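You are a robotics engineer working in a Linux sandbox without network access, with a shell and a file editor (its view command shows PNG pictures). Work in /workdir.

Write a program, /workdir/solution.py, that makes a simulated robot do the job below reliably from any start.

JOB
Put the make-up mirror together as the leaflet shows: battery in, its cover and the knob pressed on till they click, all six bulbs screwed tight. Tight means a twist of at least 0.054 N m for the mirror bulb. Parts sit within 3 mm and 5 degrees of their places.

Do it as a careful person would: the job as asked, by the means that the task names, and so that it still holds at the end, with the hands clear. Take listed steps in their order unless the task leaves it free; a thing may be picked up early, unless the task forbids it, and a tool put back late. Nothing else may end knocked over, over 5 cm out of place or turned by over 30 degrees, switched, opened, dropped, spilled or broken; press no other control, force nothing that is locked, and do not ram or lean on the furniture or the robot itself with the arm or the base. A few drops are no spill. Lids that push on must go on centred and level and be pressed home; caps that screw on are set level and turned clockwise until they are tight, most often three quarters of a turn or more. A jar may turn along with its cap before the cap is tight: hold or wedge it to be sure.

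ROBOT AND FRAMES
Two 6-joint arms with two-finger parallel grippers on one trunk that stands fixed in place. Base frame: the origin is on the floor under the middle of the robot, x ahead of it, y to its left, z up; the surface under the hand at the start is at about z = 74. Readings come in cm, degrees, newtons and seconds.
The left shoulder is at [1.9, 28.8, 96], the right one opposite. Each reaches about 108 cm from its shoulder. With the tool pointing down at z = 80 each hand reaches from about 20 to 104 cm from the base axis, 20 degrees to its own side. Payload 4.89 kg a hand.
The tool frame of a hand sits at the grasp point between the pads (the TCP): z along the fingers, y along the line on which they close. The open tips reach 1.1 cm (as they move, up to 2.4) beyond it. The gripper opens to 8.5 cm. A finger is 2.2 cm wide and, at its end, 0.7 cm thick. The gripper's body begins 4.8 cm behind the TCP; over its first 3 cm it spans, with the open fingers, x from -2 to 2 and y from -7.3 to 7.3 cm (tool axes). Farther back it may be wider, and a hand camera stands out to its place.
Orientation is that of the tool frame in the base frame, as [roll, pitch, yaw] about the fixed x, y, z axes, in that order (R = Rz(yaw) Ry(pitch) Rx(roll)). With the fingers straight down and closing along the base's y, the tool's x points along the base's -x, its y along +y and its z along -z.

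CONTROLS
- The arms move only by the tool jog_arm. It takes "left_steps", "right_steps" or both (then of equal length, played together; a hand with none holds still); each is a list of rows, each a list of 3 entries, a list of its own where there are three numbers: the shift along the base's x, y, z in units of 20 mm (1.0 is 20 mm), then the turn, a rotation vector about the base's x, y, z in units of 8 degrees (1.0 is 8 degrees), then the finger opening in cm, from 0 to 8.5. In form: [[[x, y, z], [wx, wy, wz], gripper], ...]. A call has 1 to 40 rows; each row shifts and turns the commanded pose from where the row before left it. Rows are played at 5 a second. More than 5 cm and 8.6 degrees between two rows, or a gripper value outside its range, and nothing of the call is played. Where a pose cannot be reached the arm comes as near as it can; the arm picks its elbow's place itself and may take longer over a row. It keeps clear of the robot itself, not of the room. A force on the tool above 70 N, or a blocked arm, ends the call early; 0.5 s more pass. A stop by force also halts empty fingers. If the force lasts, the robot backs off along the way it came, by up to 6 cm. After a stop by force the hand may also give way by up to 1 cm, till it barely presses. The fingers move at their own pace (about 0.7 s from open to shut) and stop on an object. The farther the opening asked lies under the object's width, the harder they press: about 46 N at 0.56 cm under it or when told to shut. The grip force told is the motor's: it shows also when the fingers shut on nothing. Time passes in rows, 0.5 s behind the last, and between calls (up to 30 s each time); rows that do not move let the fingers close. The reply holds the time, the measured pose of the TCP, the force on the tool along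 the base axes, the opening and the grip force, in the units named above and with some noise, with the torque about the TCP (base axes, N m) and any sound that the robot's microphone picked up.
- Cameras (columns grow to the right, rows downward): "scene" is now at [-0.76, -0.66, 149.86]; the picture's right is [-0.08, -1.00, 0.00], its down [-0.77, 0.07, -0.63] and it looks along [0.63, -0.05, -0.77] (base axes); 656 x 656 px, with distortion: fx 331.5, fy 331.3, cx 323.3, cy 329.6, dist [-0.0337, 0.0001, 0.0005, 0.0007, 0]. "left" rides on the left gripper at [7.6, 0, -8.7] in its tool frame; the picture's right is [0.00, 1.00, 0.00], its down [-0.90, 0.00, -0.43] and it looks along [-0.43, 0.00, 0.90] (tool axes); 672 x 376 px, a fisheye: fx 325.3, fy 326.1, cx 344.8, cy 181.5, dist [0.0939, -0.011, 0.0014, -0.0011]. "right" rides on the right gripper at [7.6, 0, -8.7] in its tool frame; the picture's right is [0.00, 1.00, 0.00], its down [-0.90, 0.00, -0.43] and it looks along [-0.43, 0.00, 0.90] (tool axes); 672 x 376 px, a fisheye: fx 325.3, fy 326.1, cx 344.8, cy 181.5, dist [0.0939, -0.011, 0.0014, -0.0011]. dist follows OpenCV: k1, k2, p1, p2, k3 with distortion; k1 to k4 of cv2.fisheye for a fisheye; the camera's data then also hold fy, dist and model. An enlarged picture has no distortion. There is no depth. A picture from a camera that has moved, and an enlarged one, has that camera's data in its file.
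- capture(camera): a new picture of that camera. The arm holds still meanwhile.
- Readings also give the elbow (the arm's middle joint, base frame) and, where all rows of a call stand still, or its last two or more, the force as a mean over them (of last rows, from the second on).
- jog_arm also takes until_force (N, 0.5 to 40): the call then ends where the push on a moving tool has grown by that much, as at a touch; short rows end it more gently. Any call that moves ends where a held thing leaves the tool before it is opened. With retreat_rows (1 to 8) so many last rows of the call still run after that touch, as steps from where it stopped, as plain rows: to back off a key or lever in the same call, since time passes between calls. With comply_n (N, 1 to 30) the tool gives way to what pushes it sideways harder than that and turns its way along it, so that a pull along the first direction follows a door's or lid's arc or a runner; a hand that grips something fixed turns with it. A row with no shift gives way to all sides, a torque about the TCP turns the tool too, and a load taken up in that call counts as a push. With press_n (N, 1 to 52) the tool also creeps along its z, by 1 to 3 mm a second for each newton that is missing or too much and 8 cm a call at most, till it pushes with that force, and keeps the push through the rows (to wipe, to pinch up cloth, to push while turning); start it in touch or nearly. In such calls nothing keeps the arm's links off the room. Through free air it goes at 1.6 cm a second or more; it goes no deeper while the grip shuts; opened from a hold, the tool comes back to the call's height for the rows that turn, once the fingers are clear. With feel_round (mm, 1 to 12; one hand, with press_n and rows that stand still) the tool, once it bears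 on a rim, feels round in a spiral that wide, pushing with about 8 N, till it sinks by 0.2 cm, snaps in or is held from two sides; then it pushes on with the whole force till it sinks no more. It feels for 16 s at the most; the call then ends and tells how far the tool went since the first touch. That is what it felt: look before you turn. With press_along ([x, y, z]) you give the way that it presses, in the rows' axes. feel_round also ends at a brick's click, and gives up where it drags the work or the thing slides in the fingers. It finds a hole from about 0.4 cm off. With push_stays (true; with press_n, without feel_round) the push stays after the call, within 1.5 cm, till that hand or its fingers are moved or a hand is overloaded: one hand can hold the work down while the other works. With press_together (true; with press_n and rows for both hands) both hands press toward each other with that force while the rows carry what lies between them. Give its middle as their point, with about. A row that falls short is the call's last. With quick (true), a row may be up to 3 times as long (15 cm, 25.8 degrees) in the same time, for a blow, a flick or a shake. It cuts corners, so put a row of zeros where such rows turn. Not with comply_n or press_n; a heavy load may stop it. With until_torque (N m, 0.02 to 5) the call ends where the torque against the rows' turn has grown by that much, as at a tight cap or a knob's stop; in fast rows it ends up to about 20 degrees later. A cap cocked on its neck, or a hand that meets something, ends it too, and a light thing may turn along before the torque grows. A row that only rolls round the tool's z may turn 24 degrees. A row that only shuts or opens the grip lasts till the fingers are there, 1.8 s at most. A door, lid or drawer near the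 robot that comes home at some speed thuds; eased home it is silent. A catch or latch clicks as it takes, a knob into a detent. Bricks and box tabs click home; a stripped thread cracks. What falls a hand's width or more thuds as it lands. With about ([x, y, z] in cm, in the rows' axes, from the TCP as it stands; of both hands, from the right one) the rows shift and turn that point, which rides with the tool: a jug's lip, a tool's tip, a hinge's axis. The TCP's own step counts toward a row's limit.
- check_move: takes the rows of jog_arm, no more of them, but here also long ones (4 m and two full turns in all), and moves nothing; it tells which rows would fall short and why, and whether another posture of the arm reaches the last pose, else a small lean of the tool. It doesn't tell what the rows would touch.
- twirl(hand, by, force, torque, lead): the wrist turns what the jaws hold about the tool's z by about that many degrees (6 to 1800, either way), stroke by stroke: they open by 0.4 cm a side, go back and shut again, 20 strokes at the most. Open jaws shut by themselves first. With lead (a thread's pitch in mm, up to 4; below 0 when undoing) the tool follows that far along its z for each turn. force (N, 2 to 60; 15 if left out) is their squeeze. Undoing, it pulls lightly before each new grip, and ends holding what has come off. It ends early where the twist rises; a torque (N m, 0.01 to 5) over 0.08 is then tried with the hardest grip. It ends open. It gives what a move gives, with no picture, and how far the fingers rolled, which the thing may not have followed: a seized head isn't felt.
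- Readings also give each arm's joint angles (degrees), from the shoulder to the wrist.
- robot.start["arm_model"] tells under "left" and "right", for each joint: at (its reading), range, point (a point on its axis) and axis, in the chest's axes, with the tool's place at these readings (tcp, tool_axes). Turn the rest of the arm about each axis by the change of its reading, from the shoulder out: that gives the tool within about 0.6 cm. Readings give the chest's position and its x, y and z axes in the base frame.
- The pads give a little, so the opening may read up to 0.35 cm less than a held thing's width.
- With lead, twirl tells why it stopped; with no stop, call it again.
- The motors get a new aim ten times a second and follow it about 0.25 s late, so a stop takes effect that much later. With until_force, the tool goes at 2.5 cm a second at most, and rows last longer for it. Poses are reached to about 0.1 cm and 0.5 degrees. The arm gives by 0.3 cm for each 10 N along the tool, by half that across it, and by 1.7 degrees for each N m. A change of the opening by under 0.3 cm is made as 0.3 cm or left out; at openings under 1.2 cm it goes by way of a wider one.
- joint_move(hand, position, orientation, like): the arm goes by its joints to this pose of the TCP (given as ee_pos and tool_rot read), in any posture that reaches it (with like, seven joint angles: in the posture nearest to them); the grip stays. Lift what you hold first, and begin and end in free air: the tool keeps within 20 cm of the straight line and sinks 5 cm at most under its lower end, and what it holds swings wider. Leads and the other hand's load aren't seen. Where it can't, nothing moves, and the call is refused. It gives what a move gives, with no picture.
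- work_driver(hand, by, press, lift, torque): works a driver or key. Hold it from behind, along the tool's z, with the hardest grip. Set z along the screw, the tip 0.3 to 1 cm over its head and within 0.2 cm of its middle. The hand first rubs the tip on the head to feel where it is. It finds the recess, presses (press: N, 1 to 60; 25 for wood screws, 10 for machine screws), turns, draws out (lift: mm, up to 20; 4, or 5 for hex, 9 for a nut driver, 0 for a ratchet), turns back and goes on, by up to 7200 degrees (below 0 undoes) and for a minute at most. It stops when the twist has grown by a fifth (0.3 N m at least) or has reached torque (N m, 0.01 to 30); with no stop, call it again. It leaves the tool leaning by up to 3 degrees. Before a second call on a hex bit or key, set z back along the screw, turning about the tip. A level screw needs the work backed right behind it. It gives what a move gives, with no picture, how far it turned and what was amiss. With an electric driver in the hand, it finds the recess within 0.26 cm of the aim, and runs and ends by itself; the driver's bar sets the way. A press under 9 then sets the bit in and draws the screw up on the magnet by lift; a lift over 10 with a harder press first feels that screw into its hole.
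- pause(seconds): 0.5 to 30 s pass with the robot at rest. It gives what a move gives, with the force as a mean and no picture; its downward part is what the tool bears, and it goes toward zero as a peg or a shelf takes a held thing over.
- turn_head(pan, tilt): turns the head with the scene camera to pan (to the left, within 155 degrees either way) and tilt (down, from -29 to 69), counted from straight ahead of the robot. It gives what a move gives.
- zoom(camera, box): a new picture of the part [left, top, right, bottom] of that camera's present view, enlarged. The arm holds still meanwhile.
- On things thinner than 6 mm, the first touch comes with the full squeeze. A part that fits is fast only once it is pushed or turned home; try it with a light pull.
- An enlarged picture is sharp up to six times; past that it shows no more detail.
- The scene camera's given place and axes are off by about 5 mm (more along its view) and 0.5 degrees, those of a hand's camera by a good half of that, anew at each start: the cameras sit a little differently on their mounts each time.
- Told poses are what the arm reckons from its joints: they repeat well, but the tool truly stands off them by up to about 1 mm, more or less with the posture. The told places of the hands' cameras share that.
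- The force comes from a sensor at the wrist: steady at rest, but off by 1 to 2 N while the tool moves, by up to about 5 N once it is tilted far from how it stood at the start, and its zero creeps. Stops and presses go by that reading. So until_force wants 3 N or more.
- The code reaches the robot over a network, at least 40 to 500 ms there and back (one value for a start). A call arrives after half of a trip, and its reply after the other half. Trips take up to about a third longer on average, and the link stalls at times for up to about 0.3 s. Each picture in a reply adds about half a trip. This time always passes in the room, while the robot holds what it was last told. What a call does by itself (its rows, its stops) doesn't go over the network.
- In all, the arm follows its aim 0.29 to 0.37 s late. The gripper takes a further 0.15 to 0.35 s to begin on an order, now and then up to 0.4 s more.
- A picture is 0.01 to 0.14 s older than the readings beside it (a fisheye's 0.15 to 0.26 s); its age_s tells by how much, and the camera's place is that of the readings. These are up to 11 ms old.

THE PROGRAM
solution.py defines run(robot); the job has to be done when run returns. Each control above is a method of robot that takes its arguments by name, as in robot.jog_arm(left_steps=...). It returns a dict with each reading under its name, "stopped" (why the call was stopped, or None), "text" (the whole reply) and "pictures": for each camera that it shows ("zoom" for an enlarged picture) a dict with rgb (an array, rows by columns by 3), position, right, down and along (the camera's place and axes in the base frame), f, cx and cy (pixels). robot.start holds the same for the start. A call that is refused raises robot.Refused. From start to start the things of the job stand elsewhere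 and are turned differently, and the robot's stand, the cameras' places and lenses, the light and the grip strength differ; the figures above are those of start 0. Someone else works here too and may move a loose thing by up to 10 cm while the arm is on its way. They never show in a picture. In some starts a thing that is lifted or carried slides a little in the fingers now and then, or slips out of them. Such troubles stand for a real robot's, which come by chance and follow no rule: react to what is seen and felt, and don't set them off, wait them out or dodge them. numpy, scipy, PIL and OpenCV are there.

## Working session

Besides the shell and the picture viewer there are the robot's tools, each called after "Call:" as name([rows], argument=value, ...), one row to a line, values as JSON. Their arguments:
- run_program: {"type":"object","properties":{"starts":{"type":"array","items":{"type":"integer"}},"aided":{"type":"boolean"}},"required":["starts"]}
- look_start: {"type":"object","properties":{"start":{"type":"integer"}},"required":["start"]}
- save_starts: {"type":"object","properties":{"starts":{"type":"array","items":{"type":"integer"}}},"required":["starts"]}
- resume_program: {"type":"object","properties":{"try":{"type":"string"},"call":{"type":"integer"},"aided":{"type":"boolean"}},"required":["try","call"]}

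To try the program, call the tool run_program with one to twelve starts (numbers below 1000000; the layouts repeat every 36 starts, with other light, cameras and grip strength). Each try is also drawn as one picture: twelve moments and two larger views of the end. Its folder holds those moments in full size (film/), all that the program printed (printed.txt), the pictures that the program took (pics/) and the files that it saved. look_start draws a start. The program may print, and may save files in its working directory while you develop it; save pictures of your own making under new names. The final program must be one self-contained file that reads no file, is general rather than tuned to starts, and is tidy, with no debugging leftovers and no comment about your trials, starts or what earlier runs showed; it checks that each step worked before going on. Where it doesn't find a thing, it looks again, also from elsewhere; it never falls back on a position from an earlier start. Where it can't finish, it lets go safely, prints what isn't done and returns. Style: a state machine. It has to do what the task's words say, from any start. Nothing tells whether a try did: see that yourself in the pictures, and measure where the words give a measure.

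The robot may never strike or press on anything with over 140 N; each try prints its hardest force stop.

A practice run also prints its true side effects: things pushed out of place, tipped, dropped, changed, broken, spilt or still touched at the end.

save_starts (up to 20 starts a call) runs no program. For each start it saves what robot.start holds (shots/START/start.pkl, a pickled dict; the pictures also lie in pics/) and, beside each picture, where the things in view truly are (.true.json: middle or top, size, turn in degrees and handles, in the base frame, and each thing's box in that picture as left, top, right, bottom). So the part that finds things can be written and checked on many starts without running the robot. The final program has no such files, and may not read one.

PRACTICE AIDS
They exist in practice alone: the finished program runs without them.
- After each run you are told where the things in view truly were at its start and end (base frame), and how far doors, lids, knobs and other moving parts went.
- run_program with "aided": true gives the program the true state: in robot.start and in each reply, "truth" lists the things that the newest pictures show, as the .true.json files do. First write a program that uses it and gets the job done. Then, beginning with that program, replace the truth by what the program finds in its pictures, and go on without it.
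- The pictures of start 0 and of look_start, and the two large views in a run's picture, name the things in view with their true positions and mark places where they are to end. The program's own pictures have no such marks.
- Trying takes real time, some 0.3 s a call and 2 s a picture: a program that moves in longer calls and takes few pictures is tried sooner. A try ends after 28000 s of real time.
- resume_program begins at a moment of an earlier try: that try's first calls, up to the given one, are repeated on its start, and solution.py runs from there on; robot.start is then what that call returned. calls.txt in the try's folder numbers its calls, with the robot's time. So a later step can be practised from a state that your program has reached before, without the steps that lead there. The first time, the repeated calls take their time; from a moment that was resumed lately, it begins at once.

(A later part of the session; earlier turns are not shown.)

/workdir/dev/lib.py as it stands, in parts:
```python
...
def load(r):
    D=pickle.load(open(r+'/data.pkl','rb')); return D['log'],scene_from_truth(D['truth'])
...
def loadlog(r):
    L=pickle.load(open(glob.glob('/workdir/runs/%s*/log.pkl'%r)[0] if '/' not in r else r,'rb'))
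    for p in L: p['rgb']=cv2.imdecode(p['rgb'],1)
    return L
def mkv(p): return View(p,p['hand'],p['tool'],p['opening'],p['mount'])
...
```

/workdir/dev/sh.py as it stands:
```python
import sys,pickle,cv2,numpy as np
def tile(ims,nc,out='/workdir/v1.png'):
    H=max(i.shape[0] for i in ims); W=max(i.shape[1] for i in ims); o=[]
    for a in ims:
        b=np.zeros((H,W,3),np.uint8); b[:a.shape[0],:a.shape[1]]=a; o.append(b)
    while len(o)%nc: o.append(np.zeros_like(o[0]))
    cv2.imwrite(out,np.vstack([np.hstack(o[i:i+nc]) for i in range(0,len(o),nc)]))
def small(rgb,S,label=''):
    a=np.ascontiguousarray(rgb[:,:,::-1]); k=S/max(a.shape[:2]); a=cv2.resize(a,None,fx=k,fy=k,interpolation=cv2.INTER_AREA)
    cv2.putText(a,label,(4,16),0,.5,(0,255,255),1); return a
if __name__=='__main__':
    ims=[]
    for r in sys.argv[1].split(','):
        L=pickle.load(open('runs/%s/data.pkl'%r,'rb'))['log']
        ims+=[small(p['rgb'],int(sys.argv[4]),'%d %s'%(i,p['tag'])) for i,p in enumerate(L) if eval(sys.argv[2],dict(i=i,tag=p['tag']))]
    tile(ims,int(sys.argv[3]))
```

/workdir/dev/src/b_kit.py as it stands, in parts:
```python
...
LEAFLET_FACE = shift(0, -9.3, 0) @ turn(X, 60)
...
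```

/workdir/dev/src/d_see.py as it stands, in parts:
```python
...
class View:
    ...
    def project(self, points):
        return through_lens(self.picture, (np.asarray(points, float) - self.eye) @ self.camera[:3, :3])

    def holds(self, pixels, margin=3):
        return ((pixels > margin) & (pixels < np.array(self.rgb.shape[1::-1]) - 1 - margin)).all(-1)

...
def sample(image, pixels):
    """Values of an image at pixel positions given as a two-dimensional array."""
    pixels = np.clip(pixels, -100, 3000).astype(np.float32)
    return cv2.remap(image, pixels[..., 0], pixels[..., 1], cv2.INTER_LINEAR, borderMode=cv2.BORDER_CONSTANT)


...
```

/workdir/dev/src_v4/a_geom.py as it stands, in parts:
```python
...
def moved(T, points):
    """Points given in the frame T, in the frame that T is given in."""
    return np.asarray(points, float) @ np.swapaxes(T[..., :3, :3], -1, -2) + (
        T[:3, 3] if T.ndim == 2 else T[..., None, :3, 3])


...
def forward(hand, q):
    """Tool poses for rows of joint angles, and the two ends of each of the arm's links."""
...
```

```bash
cd /workdir; for s in 72 75 78 83 85 87 89 91; do echo == $s; grep -n "DROP" runs/028_start$s/notes.txt | tail -1; n=$(grep -n "DROP" runs/028_start$s/notes.txt | tail -1 | cut -d: -f1); tail -n +$n runs/028_start$s/notes.txt | grep -v TEXT | head -14 | cut -c1-170; done
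```

```text
== 72
65:160 c76 DROP cover
160 c76 DROP cover
163 c78 SETBACK press_cover the cover is no longer held
170 c81 survey [-5.60 -4.28] #21
170 c82 recognise cover 0.88 [73.84 14.92 76.05]@43 |cov err [-0.06 0.12 0.05] tilt 180/0 #22
170 c82 take cover left 0.14 0.00 1.00 -20.00 seat
179 c86 again cover 0.12 [-0.02 -0.16 0.30 -3.69 6.98 1.10] |cov err [4.31 6.06 0.35] tilt 180/7 #23
179 c86 SETBACK press_cover the cover is not where it was
186 c89 survey [-4.72 -12.85] #24
186 c90 recognise cover 0.90 [69.45 8.80 76.05]@43 |cov err [-0.05 0.10 0.05] tilt 180/0 #25
186 c90 take cover left 0.14 0.00 1.00 -20.00 seat
196 c94 again cover 0.85 [0.09 -0.02 0.00 0.00 0.00 0.07] |cov err [0.04 0.09 0.05] tilt 180/0 #26
205 c98 gripped cover 4.64 42.10 [0.60 0.70 0.60]
210 c101 held cover 0.71 0.74 [0.01 0.04 -0.04 0.01 -0.16 0.01] [0.06 0.05 -0.14 0.01 0.85 0.01] |cov err [0.05 0.04 -0.04] tilt 180/0 |cov err [0.01 0.02 0.06] tilt 180/
210 c101 base foot 0.76 [0.01 0.07 0.00 0.00 0.00 0.01] |foo err [-0.09 -0.01 -0.00] tilt 0/0 #28
== 75
155:355 c165 DROP knob
355 c165 DROP knob
359 c167 SETBACK press_knob the knob is no longer held
368 c170 survey [5.76 -3.92] #57
368 c171 recognise knob 0.31 [73.49 23.70 75.65]@0 |kno err [-0.01 -0.10 -0.45] tilt 90/0 #58
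368 c172 recognise knob 0.21 [67.16 -8.99 75.65]@0 |kno err [-6.34 -32.79 -0.45] tilt 90/0 #59
373 c174 survey [6.69 -5.80] #60
373 c175 recognise knob 0.33 [73.52 23.69 75.65]@0 |kno err [0.02 -0.11 -0.45] tilt 90/0 #61
377 c177 survey [18.39 -12.62] #62
377 c178 recognise knob 0.33 [73.37 24.16 75.65]@0 |kno err [-0.13 0.36 -0.45] tilt 90/0 #63
382 c180 survey [-6.76 7.59] #64
386 c182 survey [17.85 10.42] #65
386 c183 recognise knob 0.25 [91.56 21.89 77.20]@0 |kno err [18.06 -1.91 1.10] tilt 90/3 #66
386 c184 recognise knob 0.28 [73.37 17.54 77.42]@-0 |kno err [-0.13 -6.26 1.32] tilt 90/9 #67
393 c186 survey [-17.27 -9.36] #68
== 78
97:289 c123 DROP knob
289 c123 DROP knob
292 c125 SETBACK press_knob the knob is no longer held
302 c128 survey [5.19 -3.41] #29
302 c129 recognise knob 0.39 [45.92 14.48 77.07]@1 |kno err [0.02 -0.12 -0.63] tilt 90/10 #30
305 c131 survey [6.69 -5.80] #31
305 c132 recognise knob 0.36 [45.98 14.43 77.07]@-1 |kno err [0.08 -0.17 -0.63] tilt 90/16 #32
309 c134 survey [18.39 -12.62] #33
309 c135 recognise knob 0.25 [39.03 9.58 77.33]@-0 |kno err [-6.87 -5.02 -0.37] tilt 90/7 #34
313 c137 survey [-6.76 7.59] #35
317 c139 survey [17.85 10.42] #36
317 c140 recognise knob 0.24 [40.14 9.41 77.25]@0 |kno err [-5.76 -5.19 -0.45] tilt 90/0 #37
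317 c141 recognise knob 0.26 [50.18 25.25 77.23]@0 |kno err [4.28 10.65 -0.47] tilt 90/5 #38
322 c143 survey [-17.27 -9.36] #39
329 c145 survey [32.60 4.37] #40
== 83
71:188 c77 DROP cover
188 c77 DROP cover
191 c79 SETBACK press_cover the cover is no longer held
198 c82 survey [-4.95 -3.88] #22
198 c83 recognise cover 0.62 [49.60 57.29 77.27]@79 |cov err [-0.20 -0.01 -1.33] tilt 27/16 #23
198 c83 take knob left 0.11 0.00 1.00 -20.00 None
213 c87 again knob 0.78 [0.22 -0.01 0.00 0.00 0.00 0.00] |kno err [0.04 0.06 0.05] tilt 0/0 #24
221 c90 gripped knob 2.52 36.60 [0.20 0.10 0.40]
225 c93 held knob 0.72 0.73 [-0.03 0.06 0.01 0.01 0.01 -0.00] [-0.09 0.06 0.11 0.00 -0.07 -0.00] |kno err [0.06 0.01 -0.04] tilt 0/0 |kno err [0.12 -0.02 -0.14] tilt 0/0 
229 c95 above [0.30 0.10 0.20] |kno err [0.05 0.06 -0.02] tilt 0/0
232 c96 lowered -0.01 [-2.30 -1.20 7.90] [] |kno err [0.06 0.07 0.04] tilt 0/0
237 c98 let go [0.00 0.50 -0.10] [] |kno err [0.06 0.06 0.05] tilt 0/0
237 c98 take knob left 0.06 0.00 1.00 -20.00 None
244 c101 again knob 0.73 [-0.04 -0.03 0.00 0.00 0.00 -0.00] |kno err [0.02 0.03 0.05] tilt 0/0 #26
252 c104 gripped knob 2.56 37.10 [-0.30 0.70 0.80]
== 85
102:265 c123 DROP knob
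265 c123 DROP knob
268 c125 SETBACK press_knob the knob is no longer held
274 c128 survey [5.57 -3.14] #31
274 c129 recognise knob 0.58 [44.69 56.13 77.25]@1 |kno err [-0.01 0.13 0.05] tilt 180/0 #32
277 c131 survey [7.89 0.12] #33
277 c132 recognise knob 0.64 [44.67 56.13 77.25]@0 |kno err [-0.03 0.13 0.05] tilt 180/0 #34
277 c132 take knob left 0.06 0.00 1.00 -20.00 seat
287 c136 again knob 0.83 [0.06 0.06 0.44 -7.14 0.54 -0.00] |kno err [0.03 0.19 0.49] tilt 180/7 #35
295 c140 gripped knob 2.52 42.50 [-0.40 0.30 1.10]
299 c143 held knob 0.63 0.77 [0.18 0.00 0.01 -0.00 0.06 0.00] [-0.17 0.00 0.41 0.00 -1.23 0.00] |kno err [0.00 0.19 0.40] tilt 173/0 |kno err [-0.06 -0.15 -0.01] tilt 173
299 c143 base foot 0.83 [0.07 0.05 0.00 0.00 0.00 0.16] |foo err [-0.03 -0.04 -0.00] tilt 0/0 #37
305 c147 above [-1.00 -0.20 0.90] |kno err [-0.03 -0.06 0.00] tilt 172/0
307 c148 lowered 0.87 [-0.70 0.30 1.30] [] |kno err [-0.06 -0.09 0.02] tilt 172/0
325 c149 felt 0.79 [-0.26 -0.15 0.79 -0.30 -0.23 0.29] [4.60 -4.90 9.20] [] |kno err [-0.07 -0.01 -0.06] tilt 177/0
== 87
74:188 c83 DROP cover
188 c83 DROP cover
192 c85 SETBACK press_cover the cover is no longer held
198 c88 survey [-2.44 -0.93] #25
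198 c89 recognise cover 0.52 [91.86 15.49 77.65]@33 |cov err [0.06 -0.11 -1.25] tilt 26/0 #26
198 c90 recognise cover 0.47 [91.63 15.34 77.65]@33 |cov err [-0.17 -0.26 -1.25] tilt 26/0 #27
204 c92 survey [-10.02 -6.15] #28
204 c93 recognise cover 0.37 [91.80 15.44 77.65]@32 |cov err [0.00 -0.16 -1.25] tilt 26/0 #29
204 c94 recognise cover 0.43 [91.80 15.44 77.65]@32 |cov err [0.00 -0.16 -1.25] tilt 26/0 #30
210 c96 survey [6.40 -3.62] #31
210 c97 recognise cover 0.52 [91.88 15.65 78.14]@34 |cov err [0.08 0.05 -0.76] tilt 26/11 #32
210 c98 recognise cover 0.57 [91.99 15.61 77.80]@34 |cov err [0.19 0.01 -1.10] tilt 26/8 #33
216 c100 survey [-5.08 9.07] #34
216 c101 recognise cover 0.49 [91.64 15.77 78.35]@35 |cov err [-0.16 0.17 -0.55] tilt 26/9 #35
216 c102 recognise cover 0.33 [93.79 17.52 77.88]@40 |cov err [1.99 1.92 -1.02] tilt 26/16 #36
== 89
93:222 c116 DROP knob
222 c116 DROP knob
225 c118 SETBACK press_knob the knob is no longer held
230 c121 survey [5.82 -3.86] #28
230 c122 recognise knob 0.42 [35.09 12.28 75.65]@0 |kno err [0.09 -0.12 -0.45] tilt 90/0 #29
233 c124 survey [7.89 0.12] #30
233 c125 recognise knob 0.48 [34.83 12.47 75.64]@-2 |kno err [-0.17 0.07 -0.46] tilt 90/21 #31
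233 c125 take knob left 0.50 0.40 1.00 -20.00 seat
240 c129 again knob 0.39 [0.14 -0.00 0.01 9.94 -18.52 -2.89] |kno err [-0.04 0.07 -0.45] tilt 90/0 #32
240 c129 SETBACK press_knob the knob is not where it was
245 c132 survey [5.41 -9.67] #33
245 c133 recognise knob 0.38 [35.42 12.20 75.46]@-1 |kno err [0.42 -0.20 -0.64] tilt 90/34 #34
245 c134 recognise knob 0.25 [39.25 9.80 77.30]@1 |kno err [4.25 -2.60 1.20] tilt 90/15 #35
249 c136 survey [6.69 -5.80] #36
249 c137 recognise knob 0.42 [35.18 12.37 75.36]@1 |kno err [0.18 -0.03 -0.74] tilt 90/14 #37
== 91
81:212 c93 DROP cover
212 c93 DROP cover
215 c95 SETBACK press_cover the cover is no longer held
226 c99 survey [-3.11 -0.91] #26
226 c100 recognise cover 0.60 [85.01 1.64 78.13]@31 |cov err [-0.09 -0.06 -0.47] tilt 27/6 #27
226 c101 recognise cover 0.25 [88.02 0.86 77.65]@135 |cov err [2.92 -0.84 -0.95] tilt 27/0 #28
231 c103 survey [-5.25 8.70] #29
231 c104 recognise cover 0.53 [84.96 1.52 78.10]@31 |cov err [-0.14 -0.18 -0.50] tilt 27/9 #30
231 c105 recognise cover 0.47 [85.06 1.34 77.65]@32 |cov err [-0.04 -0.36 -0.95] tilt 27/0 #31
235 c107 survey [7.89 0.12] #32
235 c108 recognise cover 0.63 [85.01 1.68 78.24]@30 |cov err [-0.09 -0.02 -0.36] tilt 27/23 #33
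235 c108 take bulb right 3.20 1.82 1.00 -20.00 None
251 c112 again bulb 0.70 [0.16 -0.04 -0.03 1.79 -2.90 2.04] |bul err [-0.04 -0.15 0.09] tilt 90/90 #34
258 c116 gripped bulb 3.33 17.70 [-0.10 -0.20 1.80]
264 c119 held bulb 0.54 0.56 [-0.00 -0.00 0.08 0.02 -0.49 -0.07] [-0.08 -0.01 0.16 -0.15 -1.45 -0.20] |bul err [0.04 -0.02 0.06] tilt 89/89 |bul err [0.12 0.05 -0.00] til
```

```bash
cd /workdir; cat dev/src/d_see.py
```

```text
# ---------------------------------------------------------------- pictures and outlines

CAMERA_AXIS = unit([-0.43, 0, 0.903])
CAMERA = pose_of((7.6, 0, -8.7), CAMERA_AXIS, Y)     # the hand camera in the tool frame
CHANNELS = np.array([[1 / 3, 1 / 3, 1 / 3], [1.6, -1.6, 0], [0.8, 0.8, -1.6]], np.float32)


class Solid:
    """A convex piece of a thing; its silhouette and its sharp edges show in pictures."""

    def __init__(self, points, creases=False, shown=True):
        hull = ConvexHull(points)
        self.planes = np.unique(hull.equations.round(5), axis=0)
        self.centre = hull.points.mean(0)
        self.radius = np.linalg.norm(hull.points - self.centre, axis=1).max()
        face, corner = np.nonzero((hull.neighbors > np.arange(len(hull.neighbors))[:, None]) & shown)
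        self.ends = hull.points[np.stack([hull.simplices[face, (corner + k) % 3] for k in (1, 2)], 1)]
        self.normals = hull.equations[np.stack([face, hull.neighbors[face, corner]], 1), :3]
        self.sharp = ((self.normals[:, 0] * self.normals[:, 1]).sum(1) < 0.5) & creases

    def edges_seen_from(self, eye):
        facing = np.einsum('efk,ek->ef', self.normals, eye - self.ends[:, 0]) > 0
        return self.ends[(facing[:, 0] != facing[:, 1]) | (self.sharp & facing.any(1))]

    def hides(self, points, eye):
        sight = eye - points
        along = np.clip(((self.centre - points) * sight).sum(1) / (sight * sight).sum(1), 0, 1)
        hidden = np.linalg.norm(points + along[:, None] * sight - self.centre, axis=1) < self.radius
        height = points[hidden] @ self.planes[:, :3].T + self.planes[:, 3] + 0.02
        slope = sight[hidden] @ self.planes[:, :3].T
        crossing = -height / np.where(np.abs(slope) < 1e-9, 1e-9, slope)
        hidden[hidden] = (np.where(slope < -1e-9, crossing, 0).max(1, initial=0)
                          < np.where(slope >= -1e-9, crossing, 1).min(1, initial=1))
        return hidden


class Marking:
    """A flat outline, running anticlockwise as seen from the side on which it shows."""

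    def __init__(self, points):
        self.ends = np.stack([points, np.roll(points, -1, 0)], 1)
        self.normal = unit(np.cross(self.ends[:, 0], self.ends[:, 1]).sum(0))

    def edges_seen_from(self, eye):
        return self.ends if unit(eye - self.ends[0, 0]) @ self.normal > 0.15 else self.ends[:0]

    def hides(self, points, eye):
        return np.zeros(len(points), bool)


def circle(centre, radius, count=36):
    angle = np.linspace(0, 2 * np.pi, count, endpoint=False)
    return np.add(centre, radius * np.c_[np.cos(angle), np.sin(angle), 0 * angle])


def rectangle(centre, size, radius=0.0):
    corners = []
    for quarter, sign in enumerate([(1, 1), (-1, 1), (-1, -1), (1, -1)]):
        angle = (quarter + np.linspace(0, 1, 9 if radius else 1)) * np.pi / 2
        flat = np.multiply(sign, np.divide(size, 2) - radius) + radius * np.c_[np.cos(angle), np.sin(angle)]
        corners.append(np.c_[flat, 0 * angle])
    return np.add(centre, np.vstack(corners))


def slab(centre, size, heights, radius=0.0, bevel=0.0, **options):
    """An upright prism between two heights, its corners and its edges rounded."""
    low, high = heights
    layers = [(z, bevel * (1 - np.cos(a))) for a in np.radians((0, 30, 60, 90) if bevel else (0,))
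              for z in (low + bevel * (1 - np.sin(a)), high - bevel * (1 - np.sin(a)))]
    return Solid(np.vstack([rectangle((*centre, z), np.subtract(size, 2 * inset), max(radius - inset, 0))
                            for z, inset in layers]), **options)


def lathed(centre, profile, **options):
    return Solid(np.vstack([circle((*centre, z), radius) for radius, z in profile]), **options)


def ring_shape(index):
    return [lathed(RINGS[index], [(1.3, 0), (1.3, RING_HEIGHT)], creases=True),
            Marking(circle((*RINGS[index], RING_HEIGHT), 0.7))]


def socket_shape(index):
    return [lathed(SOCKETS[index], [(1.16, 0.9), (1.16, SOCKET_MOUTH - 0.08), (1.08, SOCKET_MOUTH)])]


SHAPE = {
    'board': [Marking(rectangle((*BOARD_MIDDLE, 0), BOARD_SIZE - 1.18))]
    + [piece for i in range(len(RINGS)) for piece in ring_shape(i)],
    'foot': [slab((0, 0), FOOT_SIZE, (-FOOT_HEIGHT, 0), 2.25, 0.1), slab((-4, -3), (6.9, 3.9), (0, 0.75)),
             slab((0, 3.5), (5.3, 3.0), (0, 3.6)), Marking(circle((6, -3, 0.05), 0.9))],
    'frame': [slab((0, 0), (20, 23), (-0.9, 0.9), 1.2, 0.1), slab((0, -15), (3.72, 7), (-0.9, 0.9), 0.1, 0.1),
              Marking(rectangle((0, 0, 0.95), (11.2, 20.4)))]
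    + [piece for i in range(len(SOCKETS)) for piece in socket_shape(i)],
    'leaflet': [Solid(moved(LEAFLET_FACE, np.vstack([rectangle((0, 14.85, z), (42.3, 29.7)) for z in (0, -0.1)])))],
    'battery': [slab((0, 0), SIZE['battery'][:2], (-1.0, 1.0), 0.22, 0.22),
                Marking(rectangle((0, 0, 0.94), np.subtract(SIZE['battery'][:2], 0.12), 0.16))],
    'cover': [slab((0, 0), SIZE['cover'][:2], (-1.25, 1.25), 0.38, 0.2),
              Marking(rectangle((0, 0, 1.195), np.subtract(SIZE['cover'][:2], 0.11), 0.32))],
    'knob': [lathed((0, 0), [(1.32, -0.85), (1.32, 0.58), (1.17, 0.85)]), Marking(circle((0, 0, 0.85), 1.17))],
    'bulb': [lathed((0, 0), [(0.95, -1.65), (1.51, -1.1), (1.7, -0.55), (1.73, 0), (1.69, 0.65), (1.54, 1.1),
                             (1.35, 1.45), (0.95, 1.8), (0.3, 2.05)]),
             lathed((0, 0), [(0.95, -BULB_COLLAR), (0.95, -1.4)]),
             lathed((0, 0), [(0.41, -BULB_TIP), (0.65, 0.24 - BULB_TIP), (0.65, -BULB_COLLAR)])],
}


def finger_shape(opening):
    tip, pad = tip_reach(opening), opening / 2
    plate = list(product((-1.2, 1.2), (pad - 0.08, pad + 0.9), (tip + 0.1, tip - 3.9)))
    linkage = [(way * x, y, z) for way in (1, -1) for x, y, z in (
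        (0.9, pad + 0.7, tip - 0.4), (0.9, pad + 1.4, tip - 0.5), (2.1, pad + 0.2, tip - 3.3),
        (2.1, pad + 2.0, tip - 2.8), (1.2, pad + 3.4, tip - 3.6), (2.1, 0.3, -6.0), (2.1, 7.0, -7.5))]
    return [Solid(np.multiply(points, (1, way, 1)), shown=False) for points in (plate, linkage) for way in (1, -1)]


def through_lens(picture, local):
    """Pixels of points given in the camera's own frame."""
    radius = np.maximum(np.hypot(local[..., 0], local[..., 1]), 1e-9)
    if picture.get('model') == 'fisheye':
        angle = np.minimum(np.arctan2(radius, local[..., 2]), 1.5)
        scale = angle * np.polyval([*picture['dist'][::-1], 1], angle ** 2) / radius
    else:
        scale = 1 / np.maximum(local[..., 2], 1e-3)
    focal = (picture['f'], picture.get('fy', picture['f']))
    return local[..., :2] * scale[..., None] * focal + (picture['cx'], picture['cy'])


class View:
    """A picture of a hand camera with all that is needed to measure in it."""

    def __init__(self, picture, hand, tool, opening, mount_error):
        self.picture, self.hand, self.tool = picture, hand, tool
        self.rgb = picture['rgb'].astype(np.float32)
        self.told = np.eye(4)
        self.told[:3] = np.c_[picture['right'], picture['down'], picture['along'], picture['position']]
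        self.fingers = [(tool, finger_shape(opening))]
        self.focal = float(picture['f'])
        self.channels = self.rgb @ CHANNELS.T
        self.fields = {}
        self.correct(mount_error)

    def correct(self, mount_error):
        self.camera = self.tool @ mount_error @ inverse(self.tool) @ self.told
        self.eye = self.camera[:3, 3]

    def project(self, points):
        return through_lens(self.picture, (np.asarray(points, float) - self.eye) @ self.camera[:3, :3])

    def holds(self, pixels, margin=3):
        return ((pixels > margin) & (pixels < np.array(self.rgb.shape[1::-1]) - 1 - margin)).all(-1)

    def sees(self, points, blockers=()):
        """Which points lie in the picture with neither the fingers nor a blocker (pose, shape) before them."""
        seen = self.holds(self.project(points))
        for pose, shape in [*self.fingers, *blockers]:
            local, eye = moved(inverse(pose), points), moved(inverse(pose), self.eye)
            for piece in shape:
                seen[seen] = ~piece.hides(local[seen], eye)
        return seen

    def pixels_per_cm(self, point):
        return self.focal / np.linalg.norm(point - self.eye, axis=-1)

    def field(self, blur):
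        """Edge directions as vectors of doubled angle, about one long on a clean edge and short on texture."""
        blur = round(max(blur, 0.7) * 2) / 2
        if blur not in self.fields:
            smooth = cv2.GaussianBlur(self.channels, (0, 0), max(0.5 * blur, 0.8))
            dx, dy = (cv2.Sobel(smooth, cv2.CV_32F, *order, scale=1 / 8) for order in ((1, 0), (0, 1)))
            tensor = np.dstack([(dx * dx - dy * dy).sum(2), 2 * (dx * dy).sum(2), (dx * dx + dy * dy).sum(2)])
            tensor = cv2.GaussianBlur(tensor, (0, 0), 0.6 * blur)
            faint = 0.07 * (smooth[..., 0] + 25) / max(blur, 1.5)
            self.fields[blur] = tensor[..., :2] / (tensor[..., 2] + faint ** 2)[..., None]
        return self.fields[blur]


def sample(image, pixels):
    """Values of an image at pixel positions given as a two-dimensional array."""
    pixels = np.clip(pixels, -100, 3000).astype(np.float32)
    return cv2.remap(image, pixels[..., 0], pixels[..., 1], cv2.INTER_LINEAR, borderMode=cv2.BORDER_CONSTANT)


def along_edges(view, pixels, normals, blur):
    """How well the picture's edges at these pixels run across the given normals, from -1 to 1."""
    found, (nx, ny) = sample(view.field(blur), pixels), np.moveaxis(normals, -1, 0)
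    return found[..., 0] * (nx * nx - ny * ny) + found[..., 1] * 2 * nx * ny


class Outline:
    """Points along the edges that a shape shows in a view, with the edges' normals in the picture."""

    def __init__(self, view, shape, pose, blockers=(), count=260):
        self.view = view
        eye = moved(inverse(pose), view.eye)
        edges = [piece.edges_seen_from(eye) for piece in shape]
        owner = np.repeat(np.arange(len(shape)), [len(e) for e in edges])
        edges = np.concatenate(edges)
        cuts = (np.linalg.norm(edges[:, 1] - edges[:, 0], axis=1) / 1.5).astype(int) + 1
        part = np.arange(cuts.sum()) - np.repeat(np.cumsum(cuts) - cuts, cuts)
        along = np.repeat((edges[:, 1] - edges[:, 0]) / cuts[:, None], cuts, 0)
        ends, owner = np.repeat(edges[:, 0], cuts, 0) + (part + 1)[:, None] * along, np.repeat(owner, cuts)
        sight = ends - along / 2 - eye
        length = np.cumsum(np.linalg.norm(np.cross(along, sight), axis=1) / (sight * sight).sum(1)
                           * view.holds(view.project(moved(pose, ends - along / 2)), -20))
        spacing = max(length[-1] / count, 1.5 / view.focal) if len(length) else 1
        marks = np.arange(spacing / 2, length[-1], spacing) if len(length) else np.zeros(0)
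        index = np.searchsorted(length, marks)
        share = (length[index] - marks) / np.diff(length, prepend=0)[index]
        points = ends[index] - share[:, None] * along[index]
        seen = view.sees(moved(pose, points), blockers)
        for number, piece in enumerate(shape):
            others = seen & (owner[index] != number)
            seen[others] = ~piece.hides(points[others], eye)
        self.points, self.owner = points[seen], owner[index][seen]
        self.pixels = view.project(moved(pose, self.points))
        tangent = unit(view.project(moved(pose, self.points + 0.01 * unit(along[index][seen]))) - self.pixels)
        self.normals = tangent[:, ::-1] * (1, -1)
        self.scale = view.pixels_per_cm(moved(pose, self.points))

    def agreement(self, poses, blur):
        """For each pose, the sum of how well the points fall on edges of the right direction."""
        if not len(self.points):
            return np.zeros(len(poses))
        pixels = self.view.project(moved(poses, self.points))
        return along_edges(self.view, pixels, self.normals, blur * np.median(self.scale)).sum(1)

    def measure(self, reach):
        """Looks across each point for the picture's edge: how far off it lies in pixels, and how clear it is."""
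        if not len(self.points):
            return np.zeros(0), np.zeros(0)
        span = max(reach * np.median(self.scale), 2.5)
        pitch = max(span / 12, 0.5)
        offsets = np.arange(-int(span / pitch) - 2, int(span / pitch) + 3) * pitch
        across = self.pixels[:, None] + offsets[:, None] * self.normals[:, None]
        tangent = self.normals[:, None, ::-1] * (1, -1) * max(pitch, 1.0)
        profile = np.mean([sample(self.view.channels, across + k * tangent) for k in (-2, -1, 0, 1, 2)], 0)
        change = np.linalg.norm(profile[:, 3:] + profile[:, 2:-1] - profile[:, 1:-2] - profile[:, :-3], axis=2)
        change /= profile[..., 0].mean(1, keepdims=True) + 25
        offsets = offsets[1:-2] + pitch / 2
        peak = (change[:, 1:-1] >= change[:, :-2]) & (change[:, 1:-1] > change[:, 2:])
        merit = np.sqrt(change[:, 1:-1]) * peak * np.exp(-0.7 * (offsets[1:-1] / span) ** 2)
        best, row = merit.argmax(1) + 1, np.arange(len(change))
        before, top, after = (change[row, best + k] for k in (-1, 0, 1))
        fraction = np.clip(0.5 * (before - after) / np.minimum(before - 2 * top + after, -1e-6), -0.5, 0.5)
        clear = np.clip(top / (0.12 * min(pitch, 1.0)) - 0.4, 0, 1) * peak.any(1) * self.view.holds(across).all(1)
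        return offsets[best] + fraction * pitch, clear


def rigid_fit(residuals, doubt, start):
    """One step of least squares on `residuals(values)`, each value tied to zero by its doubt."""
    free = np.flatnonzero(doubt > 0)
    now = residuals(start)
    slopes = np.stack([(residuals(start + 0.01 * np.eye(len(start))[i]) - now) / 0.01 for i in free], 1)
    prior = np.diag(1 / doubt[free] ** 2)
    values = start.copy()
    values[free] -= np.linalg.solve(slopes.T @ slopes + prior, slopes.T @ now + prior @ start[free])
    return values


def edge_terms(outline, reach):
    """Where the edges were found and how much each counts; stray edges count for little."""
    offset, clear = outline.measure(reach)
    tolerance = np.maximum(0.45 * reach * outline.scale, 1.2)
    weight = clear / (1 + (offset / tolerance) ** 2) ** 2
    noise = np.maximum(0.1 * outline.scale, 2.0)
    return outline.pixels + offset[:, None] * outline.normals, np.sqrt(weight) / noise


def fit(views, shape, guess, doubt, blockers=(), about=None, search=True):
    """Fits a shape to the edges in the views, and tells which share of its outline then lies on an edge.

    `doubt` is how far the guess may be off along and about the axes of the frame `about`
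    (by default the base axes at the guess); zero holds that freedom fixed.
    """
    doubt = np.array(doubt, float)
    about = shift(*guess[:3, 3]) if about is None else about
    held = inverse(about) @ guess

    def pose(values):
        return about @ motion(values) @ held

    def outlines(values, count):
        return [Outline(view, shape, pose(values), blockers, count) for view in views]

    values, spread = np.zeros(6), doubt.copy()
    rng = np.random.default_rng(0)
    for blur in doubt[:3].max() * np.array([0.4, 0.25, 0.15, 0.1]) if search else ():
        trials = np.vstack([values, values + rng.normal(size=(400, 6)) * spread])
        lines = outlines(values, 120)
        score = sum(line.agreement(pose(trials), blur) for line in lines)
        score = score / max(sum(len(line.points) for line in lines), 1)
        score -= 0.006 * ((trials / np.maximum(doubt, 1e-9)) ** 2).sum(1)
        best = trials[np.argsort(-score)[:12]]
        values, spread = best[0], np.maximum(1.2 * best.std(0), 0.35 * spread)
    for reach in (0.3, 0.2, 0.15, 0.1, 0.1):
        lines = outlines(values, 400)
        terms = [edge_terms(line, reach) for line in lines]

        def residuals(trial):
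            return np.concatenate([((line.view.project(moved(pose(trial), line.points)) - found)
                                    * line.normals).sum(1) * weight for line, (found, weight) in zip(lines, terms)])

        values = rigid_fit(residuals, doubt, values)
    lines = outlines(values, 400)
    points = sum(len(line.points) for line in lines)
    support = sum(line.agreement(pose(values)[None], 0.04)[0] for line in lines)
    return pose(values), support / (points + 10)


def best_of(fits):
    return max(fits, key=lambda found: found[1])


def mount_error(values):
    return shift(*CAMERA[:3, 3]) @ motion(values) @ shift(*-CAMERA[:3, 3])


def calibrate(views, things, blockers):
    """Finds how a hand camera sits on its mount from views of things that stand level and still."""
    def unpack(values):
        for view in views:
            view.correct(mount_error(values[:6]))
        return [stepped(thing.pose, step) for thing, step in zip(things, values[6:].reshape(-1, 6))]

    def others(thing):
        return [(other.pose, SHAPE[other.kind]) for other in blockers if other is not thing]

    doubt = np.array([0.35, 0.35, 0.35, 0.4, 0.4, 0.4] + [1, 1, 0, 0, 0, 2] * len(things))
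    values = np.zeros(len(doubt))
    unpack(values)
    pairs = list(product(views, range(len(things))))
    seen = [fit([view], SHAPE[things[i].kind], things[i].pose, (0.6, 0.6, 0.4, 0, 0, 1), others(things[i]))[0]
            for view, i in pairs]
    for reach in (0.12, 0.2, 0.12, 0.1):
        lines = [Outline(view, SHAPE[things[i].kind], pose, others(things[i]), 600)
                 for (view, i), pose in zip(pairs, seen)]
        terms = [edge_terms(line, reach) for line in lines]

        def residuals(trial):
            poses = unpack(trial)
            return np.concatenate([((view.project(moved(poses[i], line.points)) - found) * line.normals).sum(1)
                                   * weight for (view, i), line, (found, weight) in zip(pairs, lines, terms)])

        values = rigid_fit(residuals, doubt, rigid_fit(residuals, doubt, values))
        poses = unpack(values)
        seen = [poses[i] for _, i in pairs]
    support = sum(line.agreement(pose[None], 0.04)[0] for line, pose in zip(lines, seen))
    return mount_error(values[:6]), poses, support / (sum(len(line.points) for line in lines) + 10)
```

```bash
cd /workdir; cat dev/show2.py; python dev/show2.py 300 4 028_start72:22,26 028_start75:58,61 028_start78:30,32 028_start85:32,35 028_start83:23 028_start87:26 028_start91:27,33
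```

```text
exec(open('/workdir/dev/lib.py').read())
S=int(sys.argv[1]); cols=int(sys.argv[2]); ims=[]; cache={}
os.system("rm -f /workdir/v1.png")
for a in sys.argv[3:]:
    r,idx=a.split(':'); L=cache.setdefault(r,None) or loadlog(r); cache[r]=L
    for i in idx.split(','):
        raw=i.endswith('r'); i=int(i.rstrip('r')); p=L[i]; v=mkv(p); k=S/max(p['rgb'].shape[:2])
        im=cv2.resize(p['rgb'][:,:,::-1],None,fx=k,fy=k,interpolation=cv2.INTER_AREA if k<1 else cv2.INTER_CUBIC); im=(255*(im/255.)**.75).astype(np.uint8)
        for kind,T in ([] if raw else p['items'][:1]):
            for u in Outline(v,SHAPE[kind],T,(),200).pixels: cv2.circle(im,tuple(int(round(x)) for x in (u+.5)*k-.5),1 if S>450 else 0,(0,0,255),-1)
        cv2.putText(im,'%s %d %s'%(r[-2:],i,p['tag'][:30]),(4,16),0,.5,(0,255,255),1)
        ims.append(cv2.copyMakeBorder(im,0,max(S-im.shape[0],0),0,max(S-im.shape[1],0),0)[:S,:S])
tile(ims,cols)
```

View /workdir/v1.png

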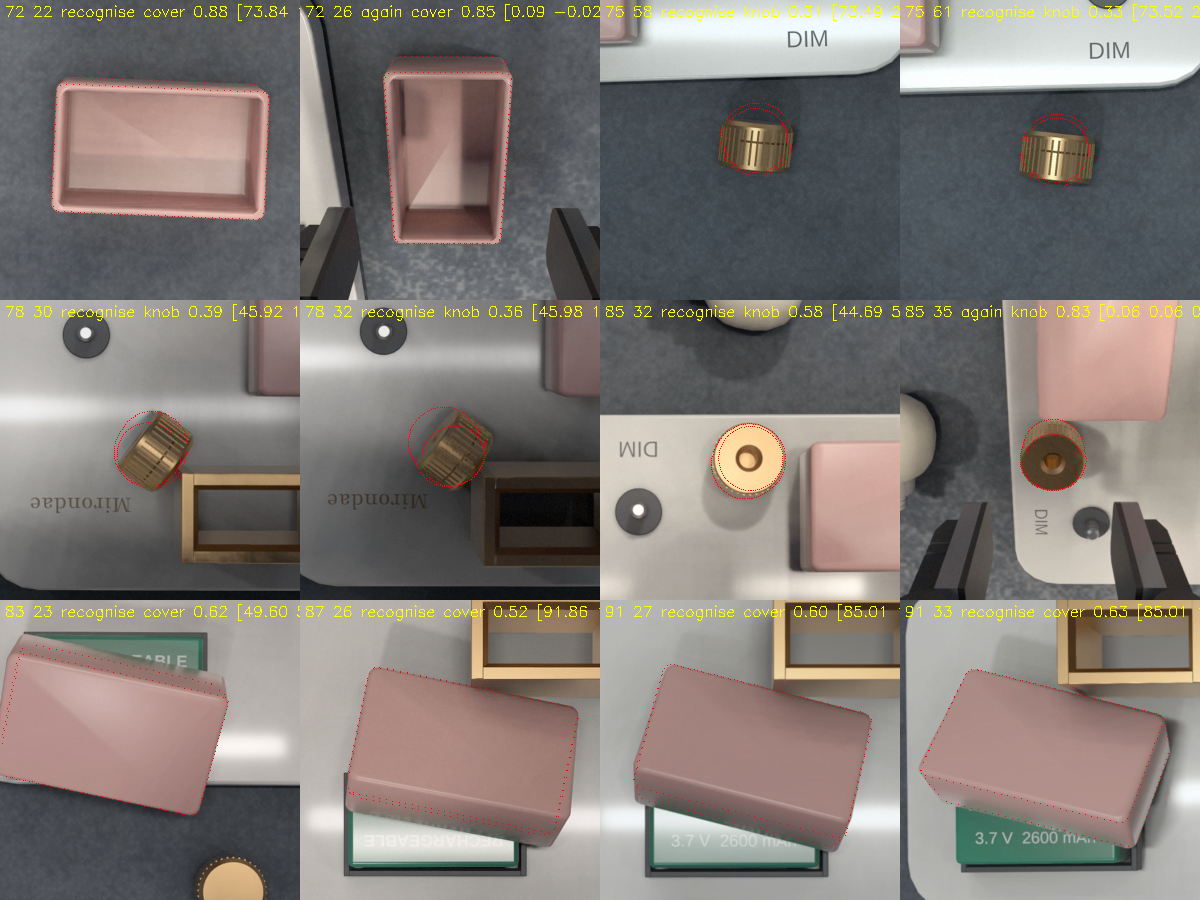

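```bash
cd /workdir; ls runs/028_start80; sed -n 74,82p runs/028_start80/calls.txt | cut -c1-300; cat > /tmp/t30.py <<'E'
exec(open('/workdir/dev/lib.py').read())
for r,n in (('028_start80',77),('028_start76',41),('028_start73',46),('028_start73',369),('027_start91',283),('028_start72',280)):
    S=pickle.load(open(glob.glob('/workdir/runs/%s/states.pkl'%r)[0],'rb'))
    for k in (n-2,n-1,n):
        d=pickle.loads(S[k]); T=forward(d['hand'],d['q'][d['hand']][None])[0][0]
        print(r,k,T[:3,3], d['held'])
E
python /tmp/t30.py; sed -n 205,222p runs/028_start72/notes.txt | cut -c1-200
```

```text
calls.txt
film
film.png
log.pkl
notes.txt
pics
printed.txt
solution.py
states.pkl
74 147.4 s jog_arm
75 149.3 s jog_arm
76 151.5 s jog_arm
77 153.4 s jog_arm
78 162.2 s jog_arm
79 163.2 s jog_arm
80 165.7 s jog_arm
81 165.8 s capture
82 165.9 s zoom
028_start80 75 [47.07 -4.04 77.99] 4
028_start80 76 [47.09 -4.05 80.51] 4
028_start80 77 [57.75 -1.13 86.72] None
028_start76 39 [73.64 24.28 78.21] None
028_start76 40 [73.64 24.28 78.21] 4
028_start76 41 [73.7  24.27 80.76] None
028_start73 44 [84.85 27.26 78.14] None
028_start73 45 [84.89 27.18 78.15] 12
028_start73 46 [84.84 27.14 80.61] None
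028_start73 367 [97.34 40.64 80.81] 2
028_start73 368 [97.34 40.64 80.81] 2
028_start73 369 [96.97 40.84 85.46] None
027_start91 281 [90.29 26.14 80.8 ] 2
027_start91 282 [90.29 26.14 80.8 ] 2
027_start91 283 [90.32 23.82 86.81] None
028_start72 278 [80.33  7.25 81.69] 12
028_start72 279 [80.26  7.31 81.81] 12
028_start72 280 [71.77 13.19 80.06] None
677 c271 base foot 0.84 [0.02 0.00 0.00 0.00 0.00 -0.04] |foo err [0.08 -0.05 -0.00] tilt 0/0 #60
683 c275 above [1.60 -1.10 12.70] |cov err [0.11 -0.10 0.08] tilt 180/0
683 c276 TEXT stopped in row 3 (left hand): the force on the tool changed by as much as was asked; the commanded pose now lies on the row's line, as far along as the tool got
684 c276 lowered 2.03 [0.20 -0.10 2.50] [] |cov err [0.10 -0.10 0.08] tilt 180/0
702 c277 felt 2.02 [0.10 -0.08 2.02 0.03 -0.17 -0.22] [2.30 1.90 7.60] [] |cov err [0.01 -0.08 0.07] tilt 180/0
704 c279 SETBACK press_cover the cover could not be brought into its place
704 c280 TEXT stopped in row 10 (left hand): the held thing left the tool; the commanded pose is now the measured one
707 c280 stopped stopped in row 10 (left hand): the held thing left the tool; the commanded pose is now the measured one
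707 c280 SETBACK recover the left hand was stopped on its way: stopped in row 10 (left hand): the held thing left the tool; the commanded pose is now the measured one
707 c280 SETBACK recover the cover is no longer held
720 c284 TEXT taken
720 c284 survey [-2.01 -13.00] #61
720 c285 TEXT 6.39 times; it has an f, cx and cy of its own
720 c285 recognise cover 0.93 [71.67 13.26 76.05]@44 |cov err [-0.03 0.06 0.05] tilt 180/0 #62
720 c285 take cover left 0.15 0.00 1.00 -20.00 seat
729 c289 TEXT 2.90 times; it has an f, cx and cy of its own
729 c289 again cover 0.86 [0.06 -0.03 0.00 0.00 0.00 -0.05] |cov err [0.03 0.03 0.05] tilt 180/0 #63
737 c292 gripped cover 4.64 41.20 [1.40 1.20 1.00]
```

```bash
cd /workdir; ls; ls dev | head -100; ls runs | cut -d_ -f1 | uniq -c
```

```text
__pycache__
dev
pics
runs
sheet0.png
sheet12.png
sheet18.png
sheet6.png
shots
solution.py
start0
t1.py
t2.py
t3.py
t4.py
v1.png
v2.png
base0.py
build.sh
cal.pkl
collect.py
e1.py
e2.py
e3.py
e4.py
ed.py
ev.sh
kin0.py
lay.py
layouts.pkl
lib.py
note.py
pp.sh
rect.py
resume.py
sh.py
shapefit.py
sheet.py
show.py
show2.py
src
src_v1
src_v2
src_v3
src_v4
t_a.py
t_b.py
t_b6.py
t_b7.py
t_c.py
t_d.py
t_e.py
t_f.py
t_f1.py
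t_f2.py
t_f3.py
t_g.py
t_kin.py
t_l.py
t_mc.py
t_p2.py
t_plan.py
t_r.py
t_u.py
t_v1.py
t_v2.py
t_v3.py
t_v4.py
t_v5.py
t_v6.py
t_v7.py
t_w.py
t_w2.py
truthscene.py
x0.py
x1.py
x2.py
x3.py
x4.py
x5.py
x6.py
      1 002
      1 003
      1 004
      1 005
      1 006
      1 007
      1 008
      2 009
     10 010
      1 011
      1 012
      1 013
      1 014
      1 015
      1 016
      1 017
     12 018
      1 019
     12 020
      2 021
      1 022
     12 023
      1 024
      1 025
      1 026
     12 027
     12 028
```

```bash
cd /workdir; cat > /tmp/t31.py <<'E'
exec(open('/workdir/dev/lib.py').read())
# rectified leaflet from the views that show most of it
best=[]
for r in sorted(glob.glob('/workdir/runs/027_*')):
    L=loadlog(r+'/log.pkl')
    for i,p in enumerate(L):
        th=[t for t in p['things'] if t[0]=='leaflet']
        if not th or p['rgb'].shape[1]<600: continue
        v=mkv(p); T=th[0][1]@LEAFLET_FACE
        c=moved(T,np.array([(-21,0,0),(21,0,0),(21,29.7,0),(-21,29.7,0)],float))
        u=v.project(c)
        if v.holds(u).all(): best.append((cv2.contourArea(u.astype(np.float32)),r,i))
best.sort(reverse=True); print(best[:3])
E
python /tmp/t31.py; ls pics | head; ls shots | head -30; ls runs/002*/ runs/003*/ runs/004*/pics
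```

```text
[(59049.3550957347, '/workdir/runs/027_start38', 97), (54474.95022556221, '/workdir/runs/027_start38', 108), (52104.39352872118, '/workdir/runs/027_start38', 122)]
0
1
10
11
12
13
14
15
16
17
18
19
2
3
4
5
6
7
8
9
runs/002_start0/:
calls.txt
film
film.png
pics
printed.txt
solution.py

runs/003_start0/:
calls.txt
film
film.png
pics
pics.pkl
printed.txt
solution.py

runs/004_start2/pics:
000_left.json
000_left.png
000_right.json
000_right.png
000_scene.json
000_scene.png
```

```bash
cd /workdir; ls runs/002_start0/pics runs/003_start0/pics | tr '\n' ' '; cat > /tmp/t32.py <<'E'
exec(open('/workdir/dev/lib.py').read())
p=loadlog('027_start38')[97]; v=mkv(p); T=[t for t in p['things'] if t[0]=='leaflet'][0][1]@LEAFLET_FACE
xs,ys=np.meshgrid(np.linspace(-21,21,1000),np.linspace(29.7,0,700))
u=v.project(moved(T,np.stack([xs,ys,0*xs],-1).reshape(-1,3))).reshape(700,1000,2)
cv2.imwrite('/workdir/v1.png',sample(p['rgb'][:,:,::-1].copy(),u))
E
python /tmp/t32.py
```

```text
runs/002_start0/pics: 000_left.json 000_left.png 000_right.json 000_right.png 000_scene.json 000_scene.png 001_zoom.json 001_zoom.png 002_zoom.json 002_zoom.png 003_zoom.json 003_zoom.png  runs/003_start0/pics: 000_left.json 000_left.png 000_right.json 000_right.png 000_scene.json 000_scene.png 002_left.json 002_left.png 003_zoom.json 003_zoom.png 004_zoom.json 004_zoom.png 007_zoom.json 007_zoom.png 009_zoom.json 009_zoom.png 012_zoom.json 012_zoom.png 014_zoom.json 014_zoom.png 017_zoom.json 017_zoom.png 019_zoom.json 019_zoom.png 022_zoom.json 022_zoom.png 024_zoom.json 024_zoom.png 
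```

```bash
cd /workdir; python - <<'E'
import cv2,numpy as np
ims=[cv2.imread('runs/002_start0/pics/00%d_zoom.png'%i) for i in (1,2,3)]
print([i.shape for i in ims])
h=600
cv2.imwrite('v1.png',np.hstack([cv2.resize(i,(int(i.shape[1]*h/i.shape[0]),h)) for i in ims[:2]]))
E
```

```text
[(656, 656, 3), (656, 656, 3), (656, 656, 3)]
```

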